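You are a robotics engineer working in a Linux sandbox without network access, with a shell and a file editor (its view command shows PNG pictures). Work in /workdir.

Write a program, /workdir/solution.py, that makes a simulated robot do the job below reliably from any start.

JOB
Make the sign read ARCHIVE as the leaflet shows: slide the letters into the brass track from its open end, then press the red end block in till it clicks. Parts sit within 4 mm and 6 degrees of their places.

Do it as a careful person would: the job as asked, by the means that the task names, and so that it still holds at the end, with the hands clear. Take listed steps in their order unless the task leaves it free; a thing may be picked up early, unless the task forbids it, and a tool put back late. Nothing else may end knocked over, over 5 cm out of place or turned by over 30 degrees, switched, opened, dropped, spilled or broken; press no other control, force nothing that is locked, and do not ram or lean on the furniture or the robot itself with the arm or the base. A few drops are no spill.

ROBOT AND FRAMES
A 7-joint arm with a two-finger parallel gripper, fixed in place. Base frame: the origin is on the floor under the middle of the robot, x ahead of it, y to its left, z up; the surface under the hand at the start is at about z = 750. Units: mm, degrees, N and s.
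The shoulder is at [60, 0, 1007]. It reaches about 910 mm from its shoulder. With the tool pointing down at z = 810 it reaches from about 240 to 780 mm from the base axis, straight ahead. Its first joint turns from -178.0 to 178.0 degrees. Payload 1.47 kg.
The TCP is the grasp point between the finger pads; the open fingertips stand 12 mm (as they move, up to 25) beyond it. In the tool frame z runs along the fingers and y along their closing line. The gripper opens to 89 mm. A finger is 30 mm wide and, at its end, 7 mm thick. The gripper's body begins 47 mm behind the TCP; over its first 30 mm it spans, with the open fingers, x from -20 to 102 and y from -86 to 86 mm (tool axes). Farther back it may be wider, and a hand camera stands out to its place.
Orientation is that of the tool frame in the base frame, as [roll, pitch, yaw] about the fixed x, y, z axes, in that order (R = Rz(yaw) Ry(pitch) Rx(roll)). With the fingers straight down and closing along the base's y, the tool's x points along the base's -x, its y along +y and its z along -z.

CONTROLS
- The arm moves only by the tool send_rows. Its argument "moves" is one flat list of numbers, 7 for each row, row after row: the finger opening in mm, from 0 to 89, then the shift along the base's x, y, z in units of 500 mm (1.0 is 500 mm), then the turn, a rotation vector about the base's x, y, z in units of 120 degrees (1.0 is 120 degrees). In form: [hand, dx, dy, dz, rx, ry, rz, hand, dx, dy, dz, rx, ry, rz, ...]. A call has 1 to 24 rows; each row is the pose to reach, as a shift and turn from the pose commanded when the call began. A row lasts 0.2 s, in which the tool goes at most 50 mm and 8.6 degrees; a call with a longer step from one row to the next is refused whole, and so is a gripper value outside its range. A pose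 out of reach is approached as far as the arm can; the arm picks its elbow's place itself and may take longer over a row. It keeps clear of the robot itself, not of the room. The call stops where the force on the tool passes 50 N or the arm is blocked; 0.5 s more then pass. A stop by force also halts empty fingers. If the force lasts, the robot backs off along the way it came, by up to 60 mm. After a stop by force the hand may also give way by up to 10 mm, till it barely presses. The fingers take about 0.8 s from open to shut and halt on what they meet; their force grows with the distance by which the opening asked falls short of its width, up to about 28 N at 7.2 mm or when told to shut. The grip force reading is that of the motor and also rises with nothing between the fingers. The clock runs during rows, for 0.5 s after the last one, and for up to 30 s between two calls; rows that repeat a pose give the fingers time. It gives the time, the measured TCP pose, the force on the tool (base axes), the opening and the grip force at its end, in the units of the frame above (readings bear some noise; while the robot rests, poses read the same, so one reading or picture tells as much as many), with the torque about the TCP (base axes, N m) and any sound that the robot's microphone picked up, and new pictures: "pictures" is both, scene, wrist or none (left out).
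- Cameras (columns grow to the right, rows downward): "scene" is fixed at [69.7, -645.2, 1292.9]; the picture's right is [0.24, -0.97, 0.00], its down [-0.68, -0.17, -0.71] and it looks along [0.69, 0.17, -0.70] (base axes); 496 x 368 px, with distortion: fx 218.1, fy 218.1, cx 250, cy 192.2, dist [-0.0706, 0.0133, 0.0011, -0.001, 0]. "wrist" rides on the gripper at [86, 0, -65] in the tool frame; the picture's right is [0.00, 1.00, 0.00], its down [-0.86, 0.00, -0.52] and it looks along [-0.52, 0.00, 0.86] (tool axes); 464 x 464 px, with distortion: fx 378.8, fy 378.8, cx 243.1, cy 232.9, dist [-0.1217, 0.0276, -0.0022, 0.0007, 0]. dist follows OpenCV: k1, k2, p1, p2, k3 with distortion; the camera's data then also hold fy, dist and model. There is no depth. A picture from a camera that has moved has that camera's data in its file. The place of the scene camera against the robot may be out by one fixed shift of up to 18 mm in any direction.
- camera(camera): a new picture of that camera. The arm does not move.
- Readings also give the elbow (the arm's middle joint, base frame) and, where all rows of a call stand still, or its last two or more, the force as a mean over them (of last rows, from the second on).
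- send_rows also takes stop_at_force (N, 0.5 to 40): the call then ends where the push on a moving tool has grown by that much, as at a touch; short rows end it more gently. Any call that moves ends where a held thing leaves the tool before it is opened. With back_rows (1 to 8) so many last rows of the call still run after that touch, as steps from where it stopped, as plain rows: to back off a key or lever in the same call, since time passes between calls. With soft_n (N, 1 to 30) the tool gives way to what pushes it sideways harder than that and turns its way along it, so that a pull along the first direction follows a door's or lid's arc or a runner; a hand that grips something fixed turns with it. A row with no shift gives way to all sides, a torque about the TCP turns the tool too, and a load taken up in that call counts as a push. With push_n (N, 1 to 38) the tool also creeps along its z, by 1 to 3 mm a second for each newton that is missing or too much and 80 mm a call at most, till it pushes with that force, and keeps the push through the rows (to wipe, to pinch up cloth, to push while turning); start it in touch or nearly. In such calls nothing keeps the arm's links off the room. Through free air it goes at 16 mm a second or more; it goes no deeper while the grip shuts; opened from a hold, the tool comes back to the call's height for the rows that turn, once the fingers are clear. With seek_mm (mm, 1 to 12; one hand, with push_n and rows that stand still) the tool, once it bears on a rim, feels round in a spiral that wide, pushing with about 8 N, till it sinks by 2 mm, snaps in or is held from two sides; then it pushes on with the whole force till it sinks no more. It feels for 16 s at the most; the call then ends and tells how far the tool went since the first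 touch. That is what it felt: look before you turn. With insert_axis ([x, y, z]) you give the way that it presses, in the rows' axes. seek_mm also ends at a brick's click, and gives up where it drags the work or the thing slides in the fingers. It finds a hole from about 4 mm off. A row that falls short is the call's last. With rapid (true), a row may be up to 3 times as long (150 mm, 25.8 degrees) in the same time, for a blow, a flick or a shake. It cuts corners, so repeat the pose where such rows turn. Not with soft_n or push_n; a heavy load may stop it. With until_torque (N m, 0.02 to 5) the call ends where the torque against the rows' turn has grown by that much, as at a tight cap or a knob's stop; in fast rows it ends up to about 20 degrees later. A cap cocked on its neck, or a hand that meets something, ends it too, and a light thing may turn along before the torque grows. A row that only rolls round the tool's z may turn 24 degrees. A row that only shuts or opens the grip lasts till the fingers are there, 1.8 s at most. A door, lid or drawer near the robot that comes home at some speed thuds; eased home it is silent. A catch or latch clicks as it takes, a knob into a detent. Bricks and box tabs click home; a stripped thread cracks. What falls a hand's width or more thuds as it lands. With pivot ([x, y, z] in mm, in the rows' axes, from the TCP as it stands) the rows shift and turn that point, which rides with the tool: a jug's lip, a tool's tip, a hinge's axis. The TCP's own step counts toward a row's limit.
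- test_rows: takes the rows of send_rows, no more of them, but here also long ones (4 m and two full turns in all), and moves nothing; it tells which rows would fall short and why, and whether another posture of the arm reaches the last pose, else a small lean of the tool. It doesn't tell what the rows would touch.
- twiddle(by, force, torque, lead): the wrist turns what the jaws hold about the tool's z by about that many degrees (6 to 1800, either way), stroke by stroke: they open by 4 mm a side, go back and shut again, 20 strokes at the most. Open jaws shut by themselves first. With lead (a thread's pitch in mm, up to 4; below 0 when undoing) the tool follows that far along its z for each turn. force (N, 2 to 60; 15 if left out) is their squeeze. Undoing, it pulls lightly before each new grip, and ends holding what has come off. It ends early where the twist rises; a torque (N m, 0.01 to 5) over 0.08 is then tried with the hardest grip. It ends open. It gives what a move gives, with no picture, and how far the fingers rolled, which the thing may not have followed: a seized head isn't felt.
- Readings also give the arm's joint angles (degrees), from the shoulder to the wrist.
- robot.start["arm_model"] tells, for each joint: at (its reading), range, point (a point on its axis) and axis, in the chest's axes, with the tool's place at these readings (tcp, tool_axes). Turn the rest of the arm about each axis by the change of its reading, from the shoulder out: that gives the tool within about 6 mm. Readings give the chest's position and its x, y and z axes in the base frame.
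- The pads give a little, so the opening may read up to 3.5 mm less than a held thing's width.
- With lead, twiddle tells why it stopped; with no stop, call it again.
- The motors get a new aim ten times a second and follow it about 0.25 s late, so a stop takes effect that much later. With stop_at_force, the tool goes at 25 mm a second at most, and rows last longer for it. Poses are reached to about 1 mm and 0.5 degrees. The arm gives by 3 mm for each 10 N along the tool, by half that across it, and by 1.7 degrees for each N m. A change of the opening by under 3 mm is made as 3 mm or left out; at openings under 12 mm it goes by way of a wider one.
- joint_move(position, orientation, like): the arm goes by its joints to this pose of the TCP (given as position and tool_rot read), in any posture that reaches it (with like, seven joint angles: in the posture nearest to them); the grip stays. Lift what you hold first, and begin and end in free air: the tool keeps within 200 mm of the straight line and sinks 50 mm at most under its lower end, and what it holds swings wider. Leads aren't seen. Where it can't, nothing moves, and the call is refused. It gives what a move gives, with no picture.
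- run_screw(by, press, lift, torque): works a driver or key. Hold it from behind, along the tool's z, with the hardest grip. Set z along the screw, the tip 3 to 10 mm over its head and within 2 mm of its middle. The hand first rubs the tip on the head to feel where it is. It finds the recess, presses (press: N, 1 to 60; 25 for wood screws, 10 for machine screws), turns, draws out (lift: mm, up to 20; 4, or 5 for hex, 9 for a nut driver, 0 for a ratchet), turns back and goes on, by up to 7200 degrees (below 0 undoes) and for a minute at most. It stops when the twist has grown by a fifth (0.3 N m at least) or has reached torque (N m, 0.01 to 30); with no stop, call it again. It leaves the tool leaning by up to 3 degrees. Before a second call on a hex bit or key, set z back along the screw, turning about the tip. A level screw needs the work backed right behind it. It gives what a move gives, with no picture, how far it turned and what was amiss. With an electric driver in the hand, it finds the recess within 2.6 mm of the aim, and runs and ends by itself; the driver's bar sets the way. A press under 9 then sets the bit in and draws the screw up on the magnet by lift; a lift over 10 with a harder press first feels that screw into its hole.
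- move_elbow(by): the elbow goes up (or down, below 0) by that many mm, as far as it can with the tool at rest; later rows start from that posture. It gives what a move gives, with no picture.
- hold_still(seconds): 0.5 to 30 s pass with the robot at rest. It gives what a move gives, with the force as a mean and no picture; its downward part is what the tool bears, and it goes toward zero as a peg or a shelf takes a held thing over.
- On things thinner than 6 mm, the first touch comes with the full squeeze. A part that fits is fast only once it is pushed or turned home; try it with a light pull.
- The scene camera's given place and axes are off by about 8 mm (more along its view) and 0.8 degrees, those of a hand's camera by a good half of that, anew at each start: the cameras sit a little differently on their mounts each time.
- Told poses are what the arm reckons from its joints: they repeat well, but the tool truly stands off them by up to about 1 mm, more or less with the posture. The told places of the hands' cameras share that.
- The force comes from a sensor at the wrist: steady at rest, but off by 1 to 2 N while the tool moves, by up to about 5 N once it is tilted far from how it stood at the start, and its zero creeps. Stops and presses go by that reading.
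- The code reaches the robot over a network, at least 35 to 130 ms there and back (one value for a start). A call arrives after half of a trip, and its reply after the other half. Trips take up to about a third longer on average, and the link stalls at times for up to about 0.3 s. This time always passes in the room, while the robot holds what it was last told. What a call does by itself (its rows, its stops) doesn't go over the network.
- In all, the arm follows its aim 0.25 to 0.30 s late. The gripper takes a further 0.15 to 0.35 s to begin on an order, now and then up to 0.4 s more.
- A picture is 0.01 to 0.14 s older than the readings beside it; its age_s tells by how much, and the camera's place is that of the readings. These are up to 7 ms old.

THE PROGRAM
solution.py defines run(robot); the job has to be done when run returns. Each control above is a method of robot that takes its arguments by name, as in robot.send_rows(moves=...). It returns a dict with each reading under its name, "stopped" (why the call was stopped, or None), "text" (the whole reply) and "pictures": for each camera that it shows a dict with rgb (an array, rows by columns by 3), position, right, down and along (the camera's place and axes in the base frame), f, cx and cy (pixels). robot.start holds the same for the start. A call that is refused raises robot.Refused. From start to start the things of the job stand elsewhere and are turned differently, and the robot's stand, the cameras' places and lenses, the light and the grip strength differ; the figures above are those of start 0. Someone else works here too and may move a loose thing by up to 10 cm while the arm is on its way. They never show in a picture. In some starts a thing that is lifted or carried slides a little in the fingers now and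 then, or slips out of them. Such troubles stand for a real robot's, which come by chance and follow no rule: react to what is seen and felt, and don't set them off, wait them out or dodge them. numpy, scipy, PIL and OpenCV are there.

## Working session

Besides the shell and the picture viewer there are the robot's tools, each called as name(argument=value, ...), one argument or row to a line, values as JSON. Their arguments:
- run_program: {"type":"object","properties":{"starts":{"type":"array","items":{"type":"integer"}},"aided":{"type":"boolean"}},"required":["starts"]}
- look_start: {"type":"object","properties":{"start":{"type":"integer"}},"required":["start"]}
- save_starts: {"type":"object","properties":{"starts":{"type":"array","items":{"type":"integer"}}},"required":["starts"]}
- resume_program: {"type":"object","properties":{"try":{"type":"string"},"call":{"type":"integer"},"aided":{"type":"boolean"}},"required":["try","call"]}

Start 0 reads:
t: 0.0
position: [397.5, -236.5, 1080.0]
tool_rot: [180.0, 0.0, -179.8]
contact_force: [0.0, 0.0, 0.0]
ft_torque: [0.0, 0.0, 0.0]
gripper_width: 88.7
finger_force: 0.1
joint angles: [-40.7, -13.0, 4.9, 112.0, 1.1, 80.9, 143.8]
elbow: [52.1, 13.1, 1304.0]
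chest position: [-0.1, 0.0, 1006.8]
chest axes: [[1.0, 0.0002, 0.0], [-0.0002, 1.0, 0.0], [0.0, 0.0, 1.0]]
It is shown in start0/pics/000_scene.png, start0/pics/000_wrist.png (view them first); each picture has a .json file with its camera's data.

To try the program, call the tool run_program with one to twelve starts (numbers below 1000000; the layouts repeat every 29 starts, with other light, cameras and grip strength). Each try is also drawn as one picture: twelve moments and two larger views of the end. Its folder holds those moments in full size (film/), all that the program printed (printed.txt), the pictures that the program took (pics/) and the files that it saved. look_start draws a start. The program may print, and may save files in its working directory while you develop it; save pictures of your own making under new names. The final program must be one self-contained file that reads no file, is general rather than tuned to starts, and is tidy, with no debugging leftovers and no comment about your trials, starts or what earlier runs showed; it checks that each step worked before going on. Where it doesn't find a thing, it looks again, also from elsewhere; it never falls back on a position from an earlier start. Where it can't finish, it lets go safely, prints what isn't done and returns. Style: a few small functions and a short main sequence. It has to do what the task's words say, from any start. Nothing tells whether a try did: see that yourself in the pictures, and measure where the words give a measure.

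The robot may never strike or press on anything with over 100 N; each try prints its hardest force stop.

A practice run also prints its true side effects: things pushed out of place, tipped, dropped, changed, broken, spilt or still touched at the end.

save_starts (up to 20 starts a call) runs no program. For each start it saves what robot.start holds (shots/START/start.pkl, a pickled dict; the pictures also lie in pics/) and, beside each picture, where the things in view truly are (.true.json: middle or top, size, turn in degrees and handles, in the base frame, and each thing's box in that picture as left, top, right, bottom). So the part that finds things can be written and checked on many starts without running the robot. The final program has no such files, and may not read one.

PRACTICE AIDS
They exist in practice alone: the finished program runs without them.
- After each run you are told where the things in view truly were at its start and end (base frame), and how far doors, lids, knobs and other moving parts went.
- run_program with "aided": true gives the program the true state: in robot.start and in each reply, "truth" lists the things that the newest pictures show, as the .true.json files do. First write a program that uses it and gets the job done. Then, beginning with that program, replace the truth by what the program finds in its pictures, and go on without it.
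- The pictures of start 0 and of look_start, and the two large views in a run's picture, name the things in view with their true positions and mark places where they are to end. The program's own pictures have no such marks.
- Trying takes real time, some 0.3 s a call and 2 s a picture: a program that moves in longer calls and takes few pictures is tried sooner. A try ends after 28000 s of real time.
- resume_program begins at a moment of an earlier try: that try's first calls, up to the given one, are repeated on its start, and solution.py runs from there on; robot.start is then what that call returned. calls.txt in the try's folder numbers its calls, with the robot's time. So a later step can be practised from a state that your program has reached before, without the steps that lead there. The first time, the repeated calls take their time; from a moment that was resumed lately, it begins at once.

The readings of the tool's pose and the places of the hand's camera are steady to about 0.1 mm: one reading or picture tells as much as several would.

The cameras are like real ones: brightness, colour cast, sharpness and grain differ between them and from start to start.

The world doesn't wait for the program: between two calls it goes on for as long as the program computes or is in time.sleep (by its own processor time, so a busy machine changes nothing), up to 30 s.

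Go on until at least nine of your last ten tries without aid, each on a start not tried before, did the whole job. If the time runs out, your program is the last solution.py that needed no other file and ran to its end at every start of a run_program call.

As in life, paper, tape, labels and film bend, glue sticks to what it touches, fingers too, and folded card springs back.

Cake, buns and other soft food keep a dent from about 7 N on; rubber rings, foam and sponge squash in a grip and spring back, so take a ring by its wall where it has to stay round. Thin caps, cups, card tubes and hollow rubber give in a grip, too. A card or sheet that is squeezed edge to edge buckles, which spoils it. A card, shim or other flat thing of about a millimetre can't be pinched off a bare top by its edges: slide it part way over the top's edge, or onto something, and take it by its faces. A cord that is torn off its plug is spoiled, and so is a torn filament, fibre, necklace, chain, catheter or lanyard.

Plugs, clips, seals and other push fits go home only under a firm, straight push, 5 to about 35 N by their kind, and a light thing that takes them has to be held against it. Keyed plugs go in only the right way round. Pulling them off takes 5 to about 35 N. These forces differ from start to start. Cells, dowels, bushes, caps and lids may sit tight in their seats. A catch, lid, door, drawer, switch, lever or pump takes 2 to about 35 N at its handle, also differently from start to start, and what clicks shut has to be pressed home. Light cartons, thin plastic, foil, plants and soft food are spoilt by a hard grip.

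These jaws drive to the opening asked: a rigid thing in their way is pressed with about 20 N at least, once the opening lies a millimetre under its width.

```bash
cd /workdir; ls -laR . | head -50; cat start0/pics/*.json; nproc; free -g
```

```text
.:
total 16
drwxr-xr-x  4 agent agent 4096 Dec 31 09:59 .
drwxr-xr-x 22 root  root  4096 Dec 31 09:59 ..
drwxr-xr-x  2 agent agent 4096 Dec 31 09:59 pics
drwxr-xr-x  3 agent agent 4096 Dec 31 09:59 start0

./pics:
total 8
drwxr-xr-x 2 agent agent 4096 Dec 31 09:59 .
drwxr-xr-x 4 agent agent 4096 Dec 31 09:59 ..

./start0:
total 12
drwxr-xr-x 3 agent agent 4096 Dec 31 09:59 .
drwxr-xr-x 4 agent agent 4096 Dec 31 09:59 ..
drwxr-xr-x 2 agent agent 4096 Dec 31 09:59 pics

./start0/pics:
total 628
drwxr-xr-x 2 agent agent   4096 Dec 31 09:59 .
drwxr-xr-x 3 agent agent   4096 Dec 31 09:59 ..
-rw-r--r-- 1 agent agent    274 Jan  1  1970 000_scene.json
-rw-r--r-- 1 agent agent 314121 Jan  1  1970 000_scene.png
-rw-r--r-- 1 agent agent    272 Jan  1  1970 000_wrist.json
-rw-r--r-- 1 agent agent 308092 Jan  1  1970 000_wrist.png
{"position": [69.7, -645.2, 1292.9], "right": [0.2369, -0.9715, 0.0], "down": [-0.6824, -0.1664, -0.7117], "along": [0.6915, 0.1686, -0.7024], "f": 218.1, "cx": 250.0, "cy": 192.2, "fy": 218.1, "dist": [-0.0706, 0.0133, 0.0011, -0.001, 0], "model": "radial", "age_s": 0.121}{"position": [311.2, -236.9, 1145.0], "right": [-0.0038, 1.0, 0.0012], "down": [0.8562, 0.0026, 0.5167], "along": [0.5167, 0.003, -0.8562], "f": 378.8, "cx": 243.1, "cy": 232.9, "fy": 378.8, "dist": [-0.1217, 0.0276, -0.0022, 0.0007, 0], "model": "radial", "age_s": 0.103}2
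               total        used        free      shared  buff/cache   available
Mem:               3           0           3           0           0           3
Swap:              0           0           0
```

View /workdir/start0/pics/000_scene.png

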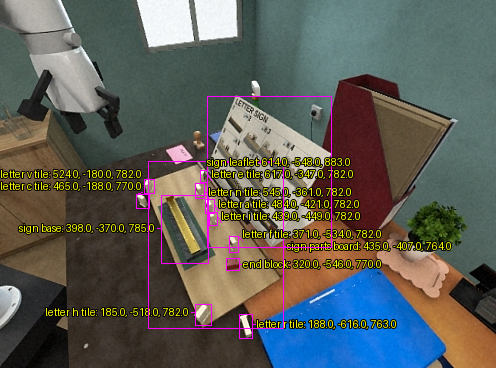

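View /workdir/start0/pics/000_wrist.png

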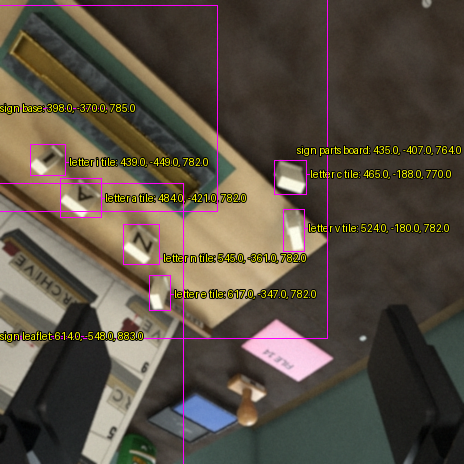

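save_starts(
  starts=[0,1,2,3,4,5,6,7,8,9,10,11,12,13,14],
)

```text
shots/0: start.pkl, pics/000_scene.true.json, pics/000_wrist.true.json
shots/1: start.pkl, pics/000_scene.true.json, pics/000_wrist.true.json
shots/2: start.pkl, pics/000_scene.true.json, pics/000_wrist.true.json
shots/3: start.pkl, pics/000_scene.true.json, pics/000_wrist.true.json
shots/4: start.pkl, pics/000_scene.true.json, pics/000_wrist.true.json
shots/5: start.pkl, pics/000_scene.true.json, pics/000_wrist.true.json
shots/6: start.pkl, pics/000_scene.true.json, pics/000_wrist.true.json
shots/7: start.pkl, pics/000_scene.true.json, pics/000_wrist.true.json
shots/8: start.pkl, pics/000_scene.true.json, pics/000_wrist.true.json
shots/9: start.pkl, pics/000_scene.true.json, pics/000_wrist.true.json
shots/10: start.pkl, pics/000_scene.true.json, pics/000_wrist.true.json
shots/11: start.pkl, pics/000_scene.true.json, pics/000_wrist.true.json
shots/12: start.pkl, pics/000_scene.true.json, pics/000_wrist.true.json
shots/13: start.pkl, pics/000_scene.true.json, pics/000_wrist.true.json
shots/14: start.pkl, pics/000_scene.true.json, pics/000_wrist.true.json
```

look_start(
  start=1,
)

```text
t: 0.0
position: [425.9, -322.4, 1028.1]
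tool_rot: [-180.0, 0.0, -179.9]
contact_force: [0.0, 0.0, 0.0]
ft_torque: [0.0, 0.0, 0.0]
gripper_width: 88.8
finger_force: 0.2
joint angles: [-37.7, 1.7, -3.7, 104.9, 0.1, 73.4, 138.5]
elbow: [105.8, -39.7, 1298.2]
chest position: [-0.1, 0.2, 1007.1]
chest axes: [[1.0, 0.0002, 0.0], [-0.0002, 1.0, 0.0], [0.0, 0.0, 1.0]]
pictures: runs/002_start1/pics/000_scene.png, runs/002_start1/pics/000_wrist.png
```

save_starts(
  starts=[15,16,17,18,19,20,21,22,23,24,25,26,27,28],
)

```text
shots/15: start.pkl, pics/000_scene.true.json, pics/000_wrist.true.json
shots/16: start.pkl, pics/000_scene.true.json, pics/000_wrist.true.json
shots/17: start.pkl, pics/000_scene.true.json, pics/000_wrist.true.json
shots/18: start.pkl, pics/000_scene.true.json, pics/000_wrist.true.json
shots/19: start.pkl, pics/000_scene.true.json, pics/000_wrist.true.json
shots/20: start.pkl, pics/000_scene.true.json, pics/000_wrist.true.json
shots/21: start.pkl, pics/000_scene.true.json, pics/000_wrist.true.json
shots/22: start.pkl, pics/000_scene.true.json, pics/000_wrist.true.json
shots/23: start.pkl, pics/000_scene.true.json, pics/000_wrist.true.json
shots/24: start.pkl, pics/000_scene.true.json, pics/000_wrist.true.json
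shots/25: start.pkl, pics/000_scene.true.json, pics/000_wrist.true.json
shots/26: start.pkl, pics/000_scene.true.json, pics/000_wrist.true.json
shots/27: start.pkl, pics/000_scene.true.json, pics/000_wrist.true.json
shots/28: start.pkl, pics/000_scene.true.json, pics/000_wrist.true.json
```

```bash
cd /workdir; ls shots/0 shots/0/pics; cat shots/0/pics/000_scene.true.json; echo; cat shots/0/pics/000_wrist.true.json; python3 -c "
import pickle
d=pickle.load(open('shots/0/start.pkl','rb'))
for k,v in d.items():
    if k!='pictures': print(k,v)
    else:
        for c,p in v.items(): print(c,{a:(b if a!='rgb' else b.shape) for a,b in p.items()})
"; python3 -V; pip list 2>/dev/null; fc-list | head -30
```

```text
shots/0:
pics
start.pkl

shots/0/pics:
000_scene.json
000_scene.png
000_scene.true.json
000_wrist.json
000_wrist.png
000_wrist.true.json
{"time_s": 0.0, "things": [{"name": "letter a tile", "centre": [484.0, -421.0, 782.0], "size": [29.0, 18.0, 40.0], "yaw": -135.0, "tilt": 0, "foot_top_z": [762.0, 802.0], "box": [205, 199, 214, 213]}, {"name": "letter r tile", "centre": [188.0, -616.0, 763.0], "size": [26.0, 18.0, 40.0], "yaw": -148.0, "tilt": 90, "foot_top_z": [750.0, 776.0], "box": [239, 314, 252, 338]}, {"name": "letter c tile", "centre": [465.0, -188.0, 770.0], "size": [27.0, 18.0, 40.0], "yaw": 71.0, "tilt": 0, "foot_top_z": [750.0, 790.0], "box": [136, 194, 149, 208]}, {"name": "letter h tile", "centre": [185.0, -518.0, 782.0], "size": [28.0, 18.0, 40.0], "yaw": 161.0, "tilt": 0, "foot_top_z": [762.0, 802.0], "box": [195, 304, 211, 325]}, {"name": "letter i tile", "centre": [439.0, -449.0, 782.0], "size": [15.0, 18.0, 40.0], "yaw": -141.0, "tilt": 0, "foot_top_z": [762.0, 802.0], "box": [209, 212, 217, 225]}, {"name": "letter v tile", "centre": [524.0, -180.0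, 782.0], "size": [30.0, 18.0, 40.0], "yaw": -166.0, "tilt": 0, "foot_top_z": [762.0, 802.0], "box": [144, 179, 154, 193]}, {"name": "letter e tile", "centre": [617.0, -347.0, 782.0], "size": [24.0, 18.0, 40.0], "yaw": 6.0, "tilt": 0, "foot_top_z": [762.0, 802.0], "box": [200, 170, 207, 182]}, {"name": "end block", "centre": [320.0, -546.0, 770.0], "size": [32.0, 18.0, 24.0], "yaw": 114.0, "tilt": 102, "foot_top_z": [759.0, 782.0], "box": [226, 258, 239, 270]}, {"name": "sign base", "centre": [398.0, -370.0, 785.0], "size": [229.0, 60.0, 44.0], "yaw": -135.0, "tilt": 0, "foot_top_z": [763.0, 807.0], "box": [161, 195, 208, 263]}, {"name": "letter n tile", "centre": [545.0, -361.0, 782.0], "size": [31.0, 18.0, 40.0], "yaw": -135.0, "tilt": 0, "foot_top_z": [762.0, 802.0], "box": [195, 183, 204, 198]}, {"name": "sign parts board", "centre": [435.0, -407.0, 764.0], "size": [550.0, 220.0, 28.0], "yaw": -135.0, "tilt": 0, "foot_top_z": [750.0, 778.0], "box": [148, 161, 283, 328]}, {"name": "letter f tile", "centre": [371.0, -534.0, 782.0], "size": [22.0, 18.0, 40.0], "yaw": -135.0, "tilt": 0, "foot_top_z": [762.0, 802.0], "box": [229, 236, 238, 252]}, {"name": "sign leaflet", "centre": [614.0, -548.0, 883.0], "size": [420.0, 193.0, 265.0], "yaw": -133.0, "tilt": 0, "foot_top_z": [750.0, 1015.0], "box": [207, 96, 331, 247]}]}
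{"time_s": 0.0, "things": [{"name": "letter a tile", "centre": [484.0, -421.0, 782.0], "size": [29.0, 18.0, 40.0], "yaw": -135.0, "tilt": 0, "foot_top_z": [762.0, 802.0], "box": [60, 178, 101, 217]}, {"name": "letter r tile", "centre": [188.0, -616.0, 763.0], "size": [26.0, 18.0, 40.0], "yaw": -148.0, "tilt": 90, "foot_top_z": [750.0, 776.0]}, {"name": "letter c tile", "centre": [465.0, -188.0, 770.0], "size": [27.0, 18.0, 40.0], "yaw": 71.0, "tilt": 0, "foot_top_z": [750.0, 790.0], "box": [274, 160, 306, 194]}, {"name": "letter h tile", "centre": [185.0, -518.0, 782.0], "size": [28.0, 18.0, 40.0], "yaw": 161.0, "tilt": 0, "foot_top_z": [762.0, 802.0]}, {"name": "letter i tile", "centre": [439.0, -449.0, 782.0], "size": [15.0, 18.0, 40.0], "yaw": -141.0, "tilt": 0, "foot_top_z": [762.0, 802.0], "box": [30, 144, 65, 175]}, {"name": "letter v tile", "centre": [524.0, -180.0, 782.0], "size": [30.0, 18.0, 40.0], "yaw": -166.0, "tilt": 0, "foot_top_z": [762.0, 802.0], "box": [283, 209, 304, 251]}, {"name": "letter e tile", "centre": [617.0, -347.0, 782.0], "size": [24.0, 18.0, 40.0], "yaw": 6.0, "tilt": 0, "foot_top_z": [762.0, 802.0], "box": [149, 275, 170, 310]}, {"name": "end block", "centre": [320.0, -546.0, 770.0], "size": [32.0, 18.0, 24.0], "yaw": 114.0, "tilt": 102, "foot_top_z": [759.0, 782.0]}, {"name": "sign base", "centre": [398.0, -370.0, 785.0], "size": [229.0, 60.0, 44.0], "yaw": -135.0, "tilt": 0, "foot_top_z": [763.0, 807.0], "box": [-4, 5, 217, 211]}, {"name": "letter n tile", "centre": [545.0, -361.0, 782.0], "size": [31.0, 18.0, 40.0], "yaw": -135.0, "tilt": 0, "foot_top_z": [762.0, 802.0], "box": [123, 224, 159, 264]}, {"name": "sign parts board", "centre": [435.0, -407.0, 764.0], "size": [550.0, 220.0, 28.0], "yaw": -135.0, "tilt": 0, "foot_top_z": [750.0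, 778.0], "box": [-9, -22, 327, 338]}, {"name": "letter f tile", "centre": [371.0, -534.0, 782.0], "size": [22.0, 18.0, 40.0], "yaw": -135.0, "tilt": 0, "foot_top_z": [762.0, 802.0]}, {"name": "sign leaflet", "centre": [614.0, -548.0, 883.0], "size": [420.0, 193.0, 265.0], "yaw": -133.0, "tilt": 0, "foot_top_z": [750.0, 1015.0], "box": [-11, 183, 183, 486]}]}stopped None
text t: 0.0
position: [397.5, -236.5, 1080.0]
tool_rot: [180.0, 0.0, -179.8]
contact_force: [0.0, 0.0, 0.0]
ft_torque: [0.0, 0.0, 0.0]
gripper_width: 88.7
finger_force: 0.1
joint angles: [-40.7, -13.0, 4.9, 112.0, 1.1, 80.9, 143.8]
elbow: [52.1, 13.1, 1304.0]
chest position: [-0.1, 0.0, 1006.8]
chest axes: [[1.0, 0.0002, 0.0], [-0.0002, 1.0, 0.0], [0.0, 0.0, 1.0]]
t 0.0
position [397.5, -236.5, 1080.0]
tool_rot [180.0, 0.0, -179.8]
contact_force [0.0, 0.0, 0.0]
ft_torque [0.0, 0.0, 0.0]
gripper_width 88.7
finger_force 0.1
joint angles [-40.7, -13.0, 4.9, 112.0, 1.1, 80.9, 143.8]
elbow [52.1, 13.1, 1304.0]
chest position [-0.1, 0.0, 1006.8]
chest axes [[1.0, 0.0002, 0.0], [-0.0002, 1.0, 0.0], [0.0, 0.0, 1.0]]
scene {'position': array([  69.7, -645.2, 1292.9]), 'right': array([ 0.2369, -0.9715,  0.    ]), 'down': array([-0.6824, -0.1664, -0.7117]), 'along': array([ 0.6915,  0.1686, -0.7024]), 'f': 218.1, 'cx': 250.0, 'cy': 192.2, 'fy': 218.1, 'dist': array([-0.0706,  0.0133,  0.0011, -0.001 ,  0.    ]), 'model': 'radial', 'age_s': 0.121, 'rgb': (368, 496, 3)}
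wrist {'position': array([ 311.2, -236.9, 1145. ]), 'right': array([-0.0038,  1.    ,  0.0012]), 'down': array([0.8562, 0.0026, 0.5167]), 'along': array([ 0.5167,  0.003 , -0.8562]), 'f': 378.8, 'cx': 243.1, 'cy': 232.9, 'fy': 378.8, 'dist': array([-0.1217,  0.0276, -0.0022,  0.0007,  0.    ]), 'model': 'radial', 'age_s': 0.103, 'rgb': (464, 464, 3)}
arm_model {'at': [-40.66, -12.96, 4.92, 111.98, 1.14, 80.93, 143.79], 'range': [[-175.0, 175.0], [-116.0, 118.0], [-175.0, 175.0], [-3.0, 181.0], [-175.0, 175.0], [-95.0, 178.0], [-175.0, 175.0]], 'point': [[60.0, 0.0, 0.0], [60.0, 0.0, 0.0], [10.2, 42.8, 285.5], [51.8, 13.0, 297.3], [336.0, -191.9, 319.8], [336.0, -191.9, 319.8], [397.5, -236.6, 222.8]], 'axis': [[0.0, 0.0, 1.0], [0.6516, 0.7586, 0.0], [-0.1701, 0.1461, 0.9745], [0.5857, 0.8103, -0.0192], [0.7985, -0.5809, -0.1577], [0.5883, 0.8086, 0.0003], [0.0002, 0.0002, -1.0]], 'slides': [False, False, False, False, False, False, False], 'tcp': [397.5, -236.6, 73.0], 'tool_axes': [[-1.0, -0.0029, -0.0002], [-0.0029, 1.0, 0.0002], [0.0002, 0.0002, -1.0]]}
Python 3.13.15bash: fc-list: command not found
```

View /workdir/runs/002_start1/pics/000_scene.png

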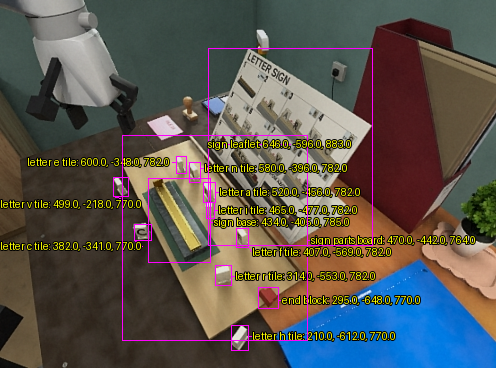

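View /workdir/runs/002_start1/pics/000_wrist.png

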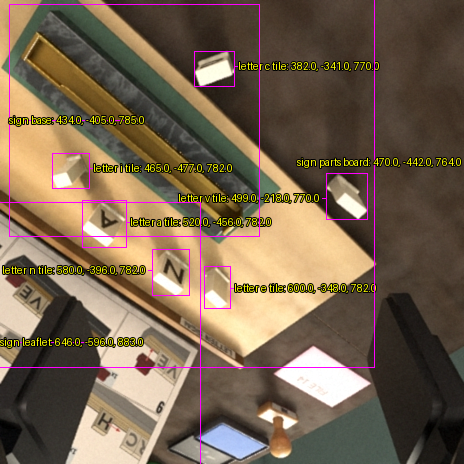

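```bash
cd /workdir; cat > tab.py <<'E'
import json,pickle
for s in range(29):
    T={}
    for c in ('scene','wrist'):
        for t in json.load(open(f'shots/{s}/pics/000_{c}.true.json'))['things']: T[t['name']]=t
    d=pickle.load(open(f'shots/{s}/start.pkl','rb'))
    print('==',s,d['position'],d['tool_rot'],d['pictures']['scene']['position'],d['pictures']['scene']['f'],d['pictures']['wrist']['f'],d['pictures']['wrist']['rgb'].shape)
    print('  '+' | '.join(f"{n.replace('letter ','').replace(' tile','').replace('sign ','')} {int(t['centre'][0])},{int(t['centre'][1])},{int(t['centre'][2])} y{int(t['yaw'])}"+(f" T{t['tilt']} h{t['foot_top_z'][1]-t['foot_top_z'][0]:.0f}" if t['tilt'] else '') for n,t in sorted(T.items())))
E
python3 tab.py
```

```text
== 0 [397.5, -236.5, 1080.0] [180.0, 0.0, -179.8] [  69.7 -645.2 1292.9] 218.1 378.8 (464, 464, 3)
  end block 320,-546,770 y114 T102 h23 | a 484,-421,782 y-135 | c 465,-188,770 y71 | e 617,-347,782 y6 | f 371,-534,782 y-135 | h 185,-518,782 y161 | i 439,-449,782 y-141 | n 545,-361,782 y-135 | r 188,-616,763 y-148 T90 h26 | v 524,-180,782 y-166 | base 398,-370,785 y-135 | leaflet 614,-548,883 y-133 | parts board 435,-407,764 y-135
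== 1 [425.9, -322.4, 1028.1] [-180.0, 0.0, -179.9] [  69.1 -645.9 1292.2] 285.4 378.8 (464, 464, 3)
  end block 295,-648,770 y49 T102 h23 | a 520,-456,782 y-135 | c 382,-341,770 y-72 | e 600,-348,782 y37 | f 407,-569,782 y-135 | h 210,-612,770 y157 | i 465,-477,782 y103 | n 580,-396,782 y-135 | r 314,-553,782 y120 | v 499,-218,770 y52 | base 434,-405,785 y-135 | leaflet 646,-596,883 y-136 | parts board 470,-442,764 y-135
== 2 [239.0, -278.2, 1053.6] [180.0, 0.0, -180.0] [  50.4 -639.6 1446.4] 246.6 378.8 (464, 464, 3)
  end block 118,-807,758 y-17 T102 h23 | a 327,-600,782 y58 | c 114,-519,758 y-115 T95 h21 | e 447,-351,782 y-122 | h 160,-659,782 y1 | i 315,-537,782 y86 | n 403,-502,782 y-135 | r 17,-742,770 y-17 | v 329,-312,770 y147 | base 257,-511,785 y-135 | parts board 293,-548,764 y-135
== 3 [423.3, -137.8, 1061.6] [-180.0, 0.1, 180.0] [  61.5 -490.4 1448.8] 287.1 378.8 (464, 464, 3)
  end block 327,-575,770 y31 T102 h23 | a 522,-430,782 y-154 | c 419,-209,770 y12 | e 550,-286,782 y-73 | h 177,-563,770 y-177 | i 424,-431,782 y35 | n 545,-361,782 y-135 | r 272,-482,782 y-61 | v 463,-173,770 y-32 | base 398,-370,785 y-135 | parts board 435,-407,764 y-135
== 4 [435.9, -155.6, 1077.5] [-180.0, 0.0, 180.0] [ 222.8  626.8 1456.7] 225.5 378.8 (464, 464, 3)
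  index card 622,-311,751 y-132 | a 360,-600,782 y-49 | c 179,-462,770 y-176 | e 491,-433,782 y149 | h 62,-751,770 y-49 | r 105,-620,782 y-18 | v 261,-373,765 y-38 T90 h30
== 5 [343.6, -236.5, 1105.9] [179.9, 0.1, -179.9] [  64.6 -635.4 1293.4] 210.5 378.8 (464, 464, 3)
  end block 266,-735,770 y38 T102 h23 | a 446,-544,782 y-14 | c 320,-386,770 y90 | e 641,-385,782 y93 | h 207,-593,782 y-115 | i 400,-525,782 y-66 | n 509,-467,782 y-135 | r 231,-660,782 y125 | v 360,-346,770 y70 | base 363,-476,785 y-135 | parts board 400,-513,764 y-135
== 6 [298.2, -387.3, 1104.3] [-179.9, -0.1, -179.9] [  62.3 -640.8 1449. ] 267.5 378.8 (464, 464, 3)
  end block 309,-712,770 y119 T102 h23 | a 471,-544,782 y-158 | c 434,-285,763 y126 T90 h27 | e 588,-365,782 y-24 | f 336,-640,782 y-135 | h 188,-627,782 y93 | i 418,-578,782 y-173 | n 509,-467,782 y-135 | r 171,-712,770 y-70 | v 382,-315,758 y-165 T95 h21 | base 363,-476,785 y-135 | parts board 400,-513,764 y-135
== 7 [190.9, -390.7, 1051.5] [179.8, 0.0, -179.9] [ 216.9 -635.5 1288.7] 268.8 378.8 (464, 464, 3)
  a 349,-526,782 y101 | c 397,-322,782 y-172 | e 495,-372,782 y35 | f 230,-675,782 y-135 | h 134,-619,782 y179 | i 312,-609,782 y-69 | n 403,-502,782 y-135 | r 76,-568,763 y138 T90 h26 | v 206,-424,765 y-35 T90 h30 | base 257,-511,785 y-135 | parts board 294,-548,764 y-135
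== 8 [63.8, -506.3, 1052.0] [179.9, 0.0, -180.0] [ 411.2  629.9 1456.2] 232.9 378.8 (464, 464, 3)
  end block 389,-643,771 y74 T99 h21 | a 475,-461,782 y143 | c 425,-289,770 y168 | e 572,-292,782 y-103 | f 371,-605,782 y-135 | h 233,-531,782 y-75 | i 428,-548,782 y-135 | r 231,-698,758 y127 T95 h21 | v 530,-259,782 y156 | base 398,-440,785 y-135
== 9 [69.2, -367.0, 1042.9] [180.0, 0.0, -180.0] [ 395.1  625.2 1460. ] 215.1 378.8 (464, 464, 3)
  end block 340,-673,770 y34 T102 h23 | a 499,-516,782 y6 | c 359,-397,758 y34 T95 h21 | e 692,-266,770 y129 | h 255,-631,782 y6 | i 447,-541,783 y-28 T7 h41 | r 291,-600,782 y-65 | v 505,-267,770 y-4
== 10 [207.2, -472.6, 1093.9] [180.0, 0.0, -179.8] [ 399.1 -637.9 1447.2] 257.9 378.8 (464, 464, 3)
  end block 288,-557,770 y-133 T102 h23 | a 472,-411,782 y139 | c 424,-196,758 y-133 T95 h21 | e 593,-336,782 y145 | f 371,-534,782 y-135 | h 202,-499,782 y-128 | i 428,-477,782 y-135 | r 183,-590,770 y55 | v 318,-312,770 y-50 | base 398,-370,785 y-135 | parts board 435,-407,764 y-135
== 11 [354.0, -297.9, 1092.6] [180.0, 0.0, 179.9] [  68.5 -498.3 1291.3] 246.6 378.8 (464, 464, 3)
  end block 336,-752,770 y-102 T102 h23 | a 496,-532,782 y-171 | c 326,-445,770 y-69 | e 615,-364,782 y-124 | h 174,-744,770 y118 | i 427,-606,782 y-29 | n 545,-502,782 y-135 | r 262,-642,782 y169 | v 484,-290,765 y128 T90 h30 | base 398,-511,785 y-135 | parts board 435,-548,764 y-135
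== 12 [120.3, -370.4, 1115.1] [-180.0, -0.1, 180.0] [ 390.8 -497.6 1446. ] 247.7 378.8 (464, 464, 3)
  end block 221,-698,770 y125 T102 h23 | a 429,-493,782 y-168 | c 417,-250,770 y71 | e 556,-266,770 y-43 | f 301,-605,782 y-135 | h 111,-664,770 y-86 | i 357,-532,782 y32 | r 231,-596,782 y-49 | v 266,-356,758 y-162 T95 h21 | base 327,-440,785 y-135 | parts board 364,-477,764 y-135
== 13 [115.1, -437.6, 1049.5] [180.0, 0.0, -180.0] [ 389.  -491.6 1288. ] 233.9 378.8 (464, 464, 3)
  end block 170,-779,758 y31 T102 h23 | a 409,-533,782 y-112 | c 255,-387,770 y-84 | e 534,-259,770 y-150 | f 265,-640,782 y-135 | h 109,-701,770 y157 | i 326,-520,783 y-122 T6 h42 | n 438,-467,782 y-135 | r 126,-636,782 y-90 | v 394,-361,782 y52 | base 292,-476,785 y-135 | parts board 329,-513,764 y-135
== 14 [-17.7, -516.5, 1106.9] [-179.9, 0.0, 180.0] [ 406.2  622.4 1309.6] 244.2 378.8 (464, 464, 3)
  end block 182,-728,762 y90 | a 414,-554,782 y45 | c 201,-462,770 y-135 | e 555,-261,770 y152 | h 185,-528,782 y21 | i 367,-481,782 y69 | r 107,-634,770 y-67 | v 330,-313,770 y-115
== 15 [117.3, -374.1, 1007.3] [180.0, 0.0, 180.0] [ 219.2 -490.8 1286. ] 236.4 378.8 (464, 464, 3)
  end block 323,-628,770 y-56 T102 h23 | a 527,-409,782 y34 | c 525,-131,770 y117 | e 518,-284,782 y-162 | f 371,-534,782 y-135 | h 156,-560,770 y-95 | i 428,-477,782 y-135 | r 313,-525,782 y24 | v 482,-151,765 y135 T90 h30 | base 398,-370,785 y-135 | parts board 435,-407,764 y-135
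== 16 [307.0, -302.0, 1049.5] [180.0, 0.0, -180.0] [ 394.3 -633.6 1290.4] 267.7 378.8 (464, 464, 3)
  end block 282,-563,770 y-43 T102 h23 | a 489,-461,782 y-55 | c 456,-251,782 y105 | e 605,-346,782 y-111 | f 336,-569,782 y-135 | h 245,-597,782 y-15 | i 423,-427,782 y79 | n 509,-396,782 y-135 | r 146,-624,770 y-179 | v 489,-165,770 y38 | base 363,-405,785 y-135 | parts board 400,-442,764 y-135
== 17 [462.7, 10.5, 1016.1] [180.0, 0.0, 180.0] [ 220.8 -635.2 1448.6] 233.9 378.8 (464, 464, 3)
  end block 344,-684,758 y-92 T102 h23 | index card 764,-170,751 y-132 | a 471,-400,782 y124 | c 292,-357,770 y-101 | e 712,-246,762 y-16 T90 h24 | h 154,-552,770 y117 | i 440,-452,782 y-117 | n 545,-361,782 y-135 | r 204,-494,782 y-91 | v 521,-189,782 y70
== 18 [455.0, -279.8, 1040.0] [-180.0, 0.1, 180.0] [  66.9 -648.  1290. ] 202.3 378.8 (464, 464, 3)
  end block 129,-803,758 y-72 T102 h23 | index card 622,-311,751 y-132 | a 388,-559,782 y-61 | c 254,-398,770 y144 | e 482,-367,782 y6 | h 45,-687,782 y162 | i 319,-606,782 y-18 | n 403,-502,782 y-135 | r 61,-741,770 y-71 | v 167,-481,770 y-99 | rubber stamp 700,-375,789 y-130 | base 257,-511,785 y-135 | parts board 294,-548,764 y-135
== 19 [390.0, -38.1, 1091.2] [-180.0, 0.0, -180.0] [  68.2 -490.6 1293.2] 217.9 378.8 (464, 464, 3)
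  end block 320,-597,770 y139 T102 h23 | a 504,-474,782 y-179 | c 550,-260,782 y-149 | e 612,-423,782 y-95 | h 266,-546,782 y55 | i 422,-514,782 y-3 | r 206,-564,782 y-161 | v 349,-375,770 y-104
== 20 [424.3, -222.6, 1059.4] [-180.0, 0.0, 180.0] [  54.4 -637.6 1447.6] 247.3 378.8 (464, 464, 3)
  end block 190,-677,758 y15 T102 h23 | index card 728,-205,751 y-132 | a 406,-455,782 y-71 | c 401,-227,770 y178 | e 605,-310,782 y-14 | h 207,-593,782 y-161 | i 378,-494,782 y-41 | n 509,-396,782 y-135 | r 137,-612,763 y-125 T90 h26 | v 430,-198,758 y-111 T95 h21 | base 363,-405,785 y-135 | parts board 400,-442,764 y-135
== 21 [29.7, -472.3, 1108.1] [-179.9, 0.0, -180.0] [ 390.4 -639.9 1448. ] 233.4 378.8 (464, 464, 3)
  end block 295,-667,770 y74 T102 h23 | a 440,-544,782 y-33 | c 423,-295,770 y-172 | e 506,-390,782 y-154 | h 139,-634,782 y-71 | i 374,-547,782 y114 | r 234,-619,782 y75 | v 330,-402,770 y72
== 22 [435.7, -303.1, 1020.8] [-180.0, 0.0, -179.9] [ 224.6  480.3 1452.9] 271.6 378.8 (464, 464, 3)Traceback (most recent call last):
  File "/workdir/tab.py", line 8, in <module>
    print('  '+' | '.join(f"{n.replace('letter ','').replace(' tile','').replace('sign ','')} {int(t['centre'][0])},{int(t['centre'][1])},{int(t['centre'][2])} y{int(t['yaw'])}"+(f" T{t['tilt']} h{t['foot_top_z'][1]-t['foot_top_z'][0]:.0f}" if t['tilt'] else '') for n,t in sorted(T.items())))
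               ~~~~~~~~~~^^^^^^^^^^^^^^^^^^^^^^^^^^^^^^^^^^^^^^^^^^^^^^^^^^^^^^^^^^^^^^^^^^^^^^^^^^^^^^^^^^^^^^^^^^^^^^^^^^^^^^^^^^^^^^^^^^^^^^^^^^^^^^^^^^^^^^^^^^^^^^^^^^^^^^^^^^^^^^^^^^^^^^^^^^^^^^^^^^^^^^^^^^^^^^^^^^^^^^^^^^^^^^^^^^^^^^^^^^^^^^^^^^^^^^^^^^^^^^^^^^^^^^^^^^^^^^^^^^^^^^^^^^^
  File "/workdir/tab.py", line 8, in <genexpr>
    print('  '+' | '.join(f"{n.replace('letter ','').replace(' tile','').replace('sign ','')} {int(t['centre'][0])},{int(t['centre'][1])},{int(t['centre'][2])} y{int(t['yaw'])}"+(f" T{t['tilt']} h{t['foot_top_z'][1]-t['foot_top_z'][0]:.0f}" if t['tilt'] else '') for n,t in sorted(T.items())))
                                                                                                                                                                      ~^^^^^^^
KeyError: 'yaw'
```

```bash
cd /workdir; sed -i "s/t\['yaw'\]/t.get('yaw',0)/; s/if t\['tilt'\]/if t.get('tilt')/" tab.py; python3 tab.py | tail -14; python3 - <<'E'
import json,pickle
names={}
for s in range(29):
    for c in ('scene','wrist'):
        for t in json.load(open(f'shots/{s}/pics/000_{c}.true.json'))['things']: names.setdefault(t['name'],t)
for n,t in names.items(): print(t)
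E
python3 - <<'E'
import pickle,numpy as np,cv2
for cam in ('scene','wrist'):
  for k in range(2):
    ims=[]
    for s in range(k*15,k*15+15):
        if s>28: ims.append(ims[-1]*0);continue
        im=pickle.load(open(f'/workdir/shots/{s}/start.pkl','rb'))['pictures'][cam]['rgb'][:,:,::-1].copy()
        cv2.putText(im,str(s),(5,25),0,0.8,(0,255,255),2)
        ims.append(im)
    print(set(i.shape for i in ims))
    cv2.imwrite(f'/workdir/pics/{cam}{k}.png',np.vstack([np.hstack(ims[i*5:i*5+5]) for i in range(3)]))
E
```

```text
== 22 [435.7, -303.1, 1020.8] [-180.0, 0.0, -179.9] [ 224.6  480.3 1452.9] 271.6 378.8 (464, 464, 3)
  index card 658,-346,751 y-132 | a 418,-610,782 y-134 | c 341,-350,763 y147 T90 h27 | e 303,-656,782 y-97 | h 54,-772,764 y-125 T90 h28 | i 336,-586,782 y163 | n 439,-537,782 y-135 | r 153,-711,782 y-59 | v 462,-377,782 y-135 | rubber stamp 735,-410,789 y-130 | base 292,-547,785 y-135 | parts board 329,-583,764 y-135 | stationery drawer 222,-363,637 y0
== 23 [179.9, -371.7, 1051.2] [-179.9, 0.0, -179.9] [  60.8 -639.2 1288.8] 232.4 378.8 (464, 464, 3)
  end block 295,-814,770 y45 T102 h23 | a 470,-570,782 y11 | c 388,-398,770 y-90 | e 556,-421,782 y169 | h 151,-777,770 y-2 | i 394,-607,782 y-163 | r 170,-687,782 y33 | v 474,-437,782 y79 | base 363,-547,785 y-135 | parts board 400,-583,764 y-135 | stationery drawer 292,-363,637 y0
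== 24 [-37.2, -522.7, 1085.4] [-179.9, 0.0, -180.0] [ 384.6  477.7 1464.2] 239.3 378.8 (464, 464, 3)
  end block 335,-640,770 y-44 T102 h23 | a 460,-568,782 y-99 | c 364,-333,763 y-52 T90 h27 | e 601,-331,758 y-32 T95 h21 | h 185,-712,782 y-1 | i 357,-619,782 y-135 | r 112,-731,770 y6 | v 435,-264,758 y-169 T95 h21
== 25 [358.0, -293.2, 1109.6] [180.0, 0.0, -179.9] [  71.3 -499.6 1294. ] 227.0 378.8 (464, 464, 3)
  end block 349,-634,770 y-129 T102 h23 | a 571,-517,782 y102 | c 418,-380,770 y-10 | e 622,-319,782 y10 | h 240,-697,770 y-149 | i 499,-548,782 y-135 | n 615,-431,782 y-135 | r 244,-533,763 y-60 T90 h26 | v 593,-237,782 y90 | base 469,-440,785 y-135 | parts board 506,-477,764 y-135
== 26 [454.1, -22.7, 1022.7] [-179.9, 0.1, -179.8] [  51.6 -635.4 1448.5] 218.8 378.8 (464, 464, 3)
  end block 129,-717,759 y-63 T98 h21 | index card 693,-240,751 y-132 | a 470,-484,782 y-111 | c 332,-300,758 y64 T95 h21 | e 576,-372,782 y153 | h 225,-574,782 y-76 | i 376,-530,782 y136 | r 72,-633,763 y33 T90 h26 | v 446,-321,782 y46
== 27 [419.8, -330.1, 1055.6] [180.0, 0.1, -180.0] [ 216.6  629.3 1453.6] 227.6 378.8 (464, 464, 3)
  a 537,-464,782 y-64 | c 430,-328,758 y-112 T95 h21 | e 704,-300,782 y-125 | f 442,-604,782 y-135 | h 282,-561,782 y58 | i 498,-498,782 y135 | n 615,-431,782 y-135 | v 569,-221,770 y122 | base 469,-440,785 y-135 | leaflet 674,-634,883 y-137 | parts board 506,-477,764 y-135 | stationery drawer 399,-257,637 y0
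== 28 [482.2, -56.9, 1022.3] [180.0, 0.0, 180.0] [  64.7 -644.  1449.3] 269.0 378.8 (464, 464, 3)
  end block 272,-773,758 y42 T102 h23 | index card 693,-240,751 y-132 | a 462,-484,782 y177 | c 349,-310,770 y-45 | e 518,-339,782 y41 | h 137,-681,770 y-96 | i 382,-532,782 y108 | n 474,-431,782 y-135 | r 229,-600,782 y-130 | v 419,-218,770 y106
{'name': 'letter a tile', 'centre': [484.0, -421.0, 782.0], 'size': [29.0, 18.0, 40.0], 'yaw': -135.0, 'tilt': 0, 'foot_top_z': [762.0, 802.0], 'box': [205, 199, 214, 213]}
{'name': 'letter r tile', 'centre': [188.0, -616.0, 763.0], 'size': [26.0, 18.0, 40.0], 'yaw': -148.0, 'tilt': 90, 'foot_top_z': [750.0, 776.0], 'box': [239, 314, 252, 338]}
{'name': 'letter c tile', 'centre': [465.0, -188.0, 770.0], 'size': [27.0, 18.0, 40.0], 'yaw': 71.0, 'tilt': 0, 'foot_top_z': [750.0, 790.0], 'box': [136, 194, 149, 208]}
{'name': 'letter h tile', 'centre': [185.0, -518.0, 782.0], 'size': [28.0, 18.0, 40.0], 'yaw': 161.0, 'tilt': 0, 'foot_top_z': [762.0, 802.0], 'box': [195, 304, 211, 325]}
{'name': 'letter i tile', 'centre': [439.0, -449.0, 782.0], 'size': [15.0, 18.0, 40.0], 'yaw': -141.0, 'tilt': 0, 'foot_top_z': [762.0, 802.0], 'box': [209, 212, 217, 225]}
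{'name': 'letter v tile', 'centre': [524.0, -180.0, 782.0], 'size': [30.0, 18.0, 40.0], 'yaw': -166.0, 'tilt': 0, 'foot_top_z': [762.0, 802.0], 'box': [144, 179, 154, 193]}
{'name': 'letter e tile', 'centre': [617.0, -347.0, 782.0], 'size': [24.0, 18.0, 40.0], 'yaw': 6.0, 'tilt': 0, 'foot_top_z': [762.0, 802.0], 'box': [200, 170, 207, 182]}
{'name': 'end block', 'centre': [320.0, -546.0, 770.0], 'size': [32.0, 18.0, 24.0], 'yaw': 114.0, 'tilt': 102, 'foot_top_z': [759.0, 782.0], 'box': [226, 258, 239, 270]}
{'name': 'sign base', 'centre': [398.0, -370.0, 785.0], 'size': [229.0, 60.0, 44.0], 'yaw': -135.0, 'tilt': 0, 'foot_top_z': [763.0, 807.0], 'box': [161, 195, 208, 263]}
{'name': 'letter n tile', 'centre': [545.0, -361.0, 782.0], 'size': [31.0, 18.0, 40.0], 'yaw': -135.0, 'tilt': 0, 'foot_top_z': [762.0, 802.0], 'box': [195, 183, 204, 198]}
{'name': 'sign parts board', 'centre': [435.0, -407.0, 764.0], 'size': [550.0, 220.0, 28.0], 'yaw': -135.0, 'tilt': 0, 'foot_top_z': [750.0, 778.0], 'box': [148, 161, 283, 328]}
{'name': 'letter f tile', 'centre': [371.0, -534.0, 782.0], 'size': [22.0, 18.0, 40.0], 'yaw': -135.0, 'tilt': 0, 'foot_top_z': [762.0, 802.0], 'box': [229, 236, 238, 252]}
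{'name': 'sign leaflet', 'centre': [614.0, -548.0, 883.0], 'size': [420.0, 193.0, 265.0], 'yaw': -133.0, 'tilt': 0, 'foot_top_z': [750.0, 1015.0], 'box': [207, 96, 331, 247]}
{'name': 'index card', 'centre': [622.0, -311.0, 751.0], 'size': [127.0, 76.0, 2.0], 'yaw': -132.0, 'tilt': 0, 'foot_top_z': [749.0, 753.0], 'box': [184, 195, 211, 211]}
{'name': 'rubber stamp', 'centre': [700.0, -375.0, 789.0], 'size': [62.0, 32.0, 78.0], 'yaw': -130.0, 'tilt': 0, 'foot_top_z': [750.0, 828.0], 'handles': [[700.0, -375.0, 811.0]], 'box': [194, 126, 209, 147]}
{'name': 'stationery drawer', 'centre': [222.0, -363.0, 637.0], 'handles': [[103.0, -244.0, 659.0]], 'moves': 'slides', 'axis': [-0.71, 0.71, 0.0], 'now': 0.0, 'shut_open': [0.0, 270.0], 'box': [248, 199, 328, 256]}
{(368, 496, 3)}
{(368, 496, 3)}
{(464, 464, 3)}
{(464, 464, 3)}
```

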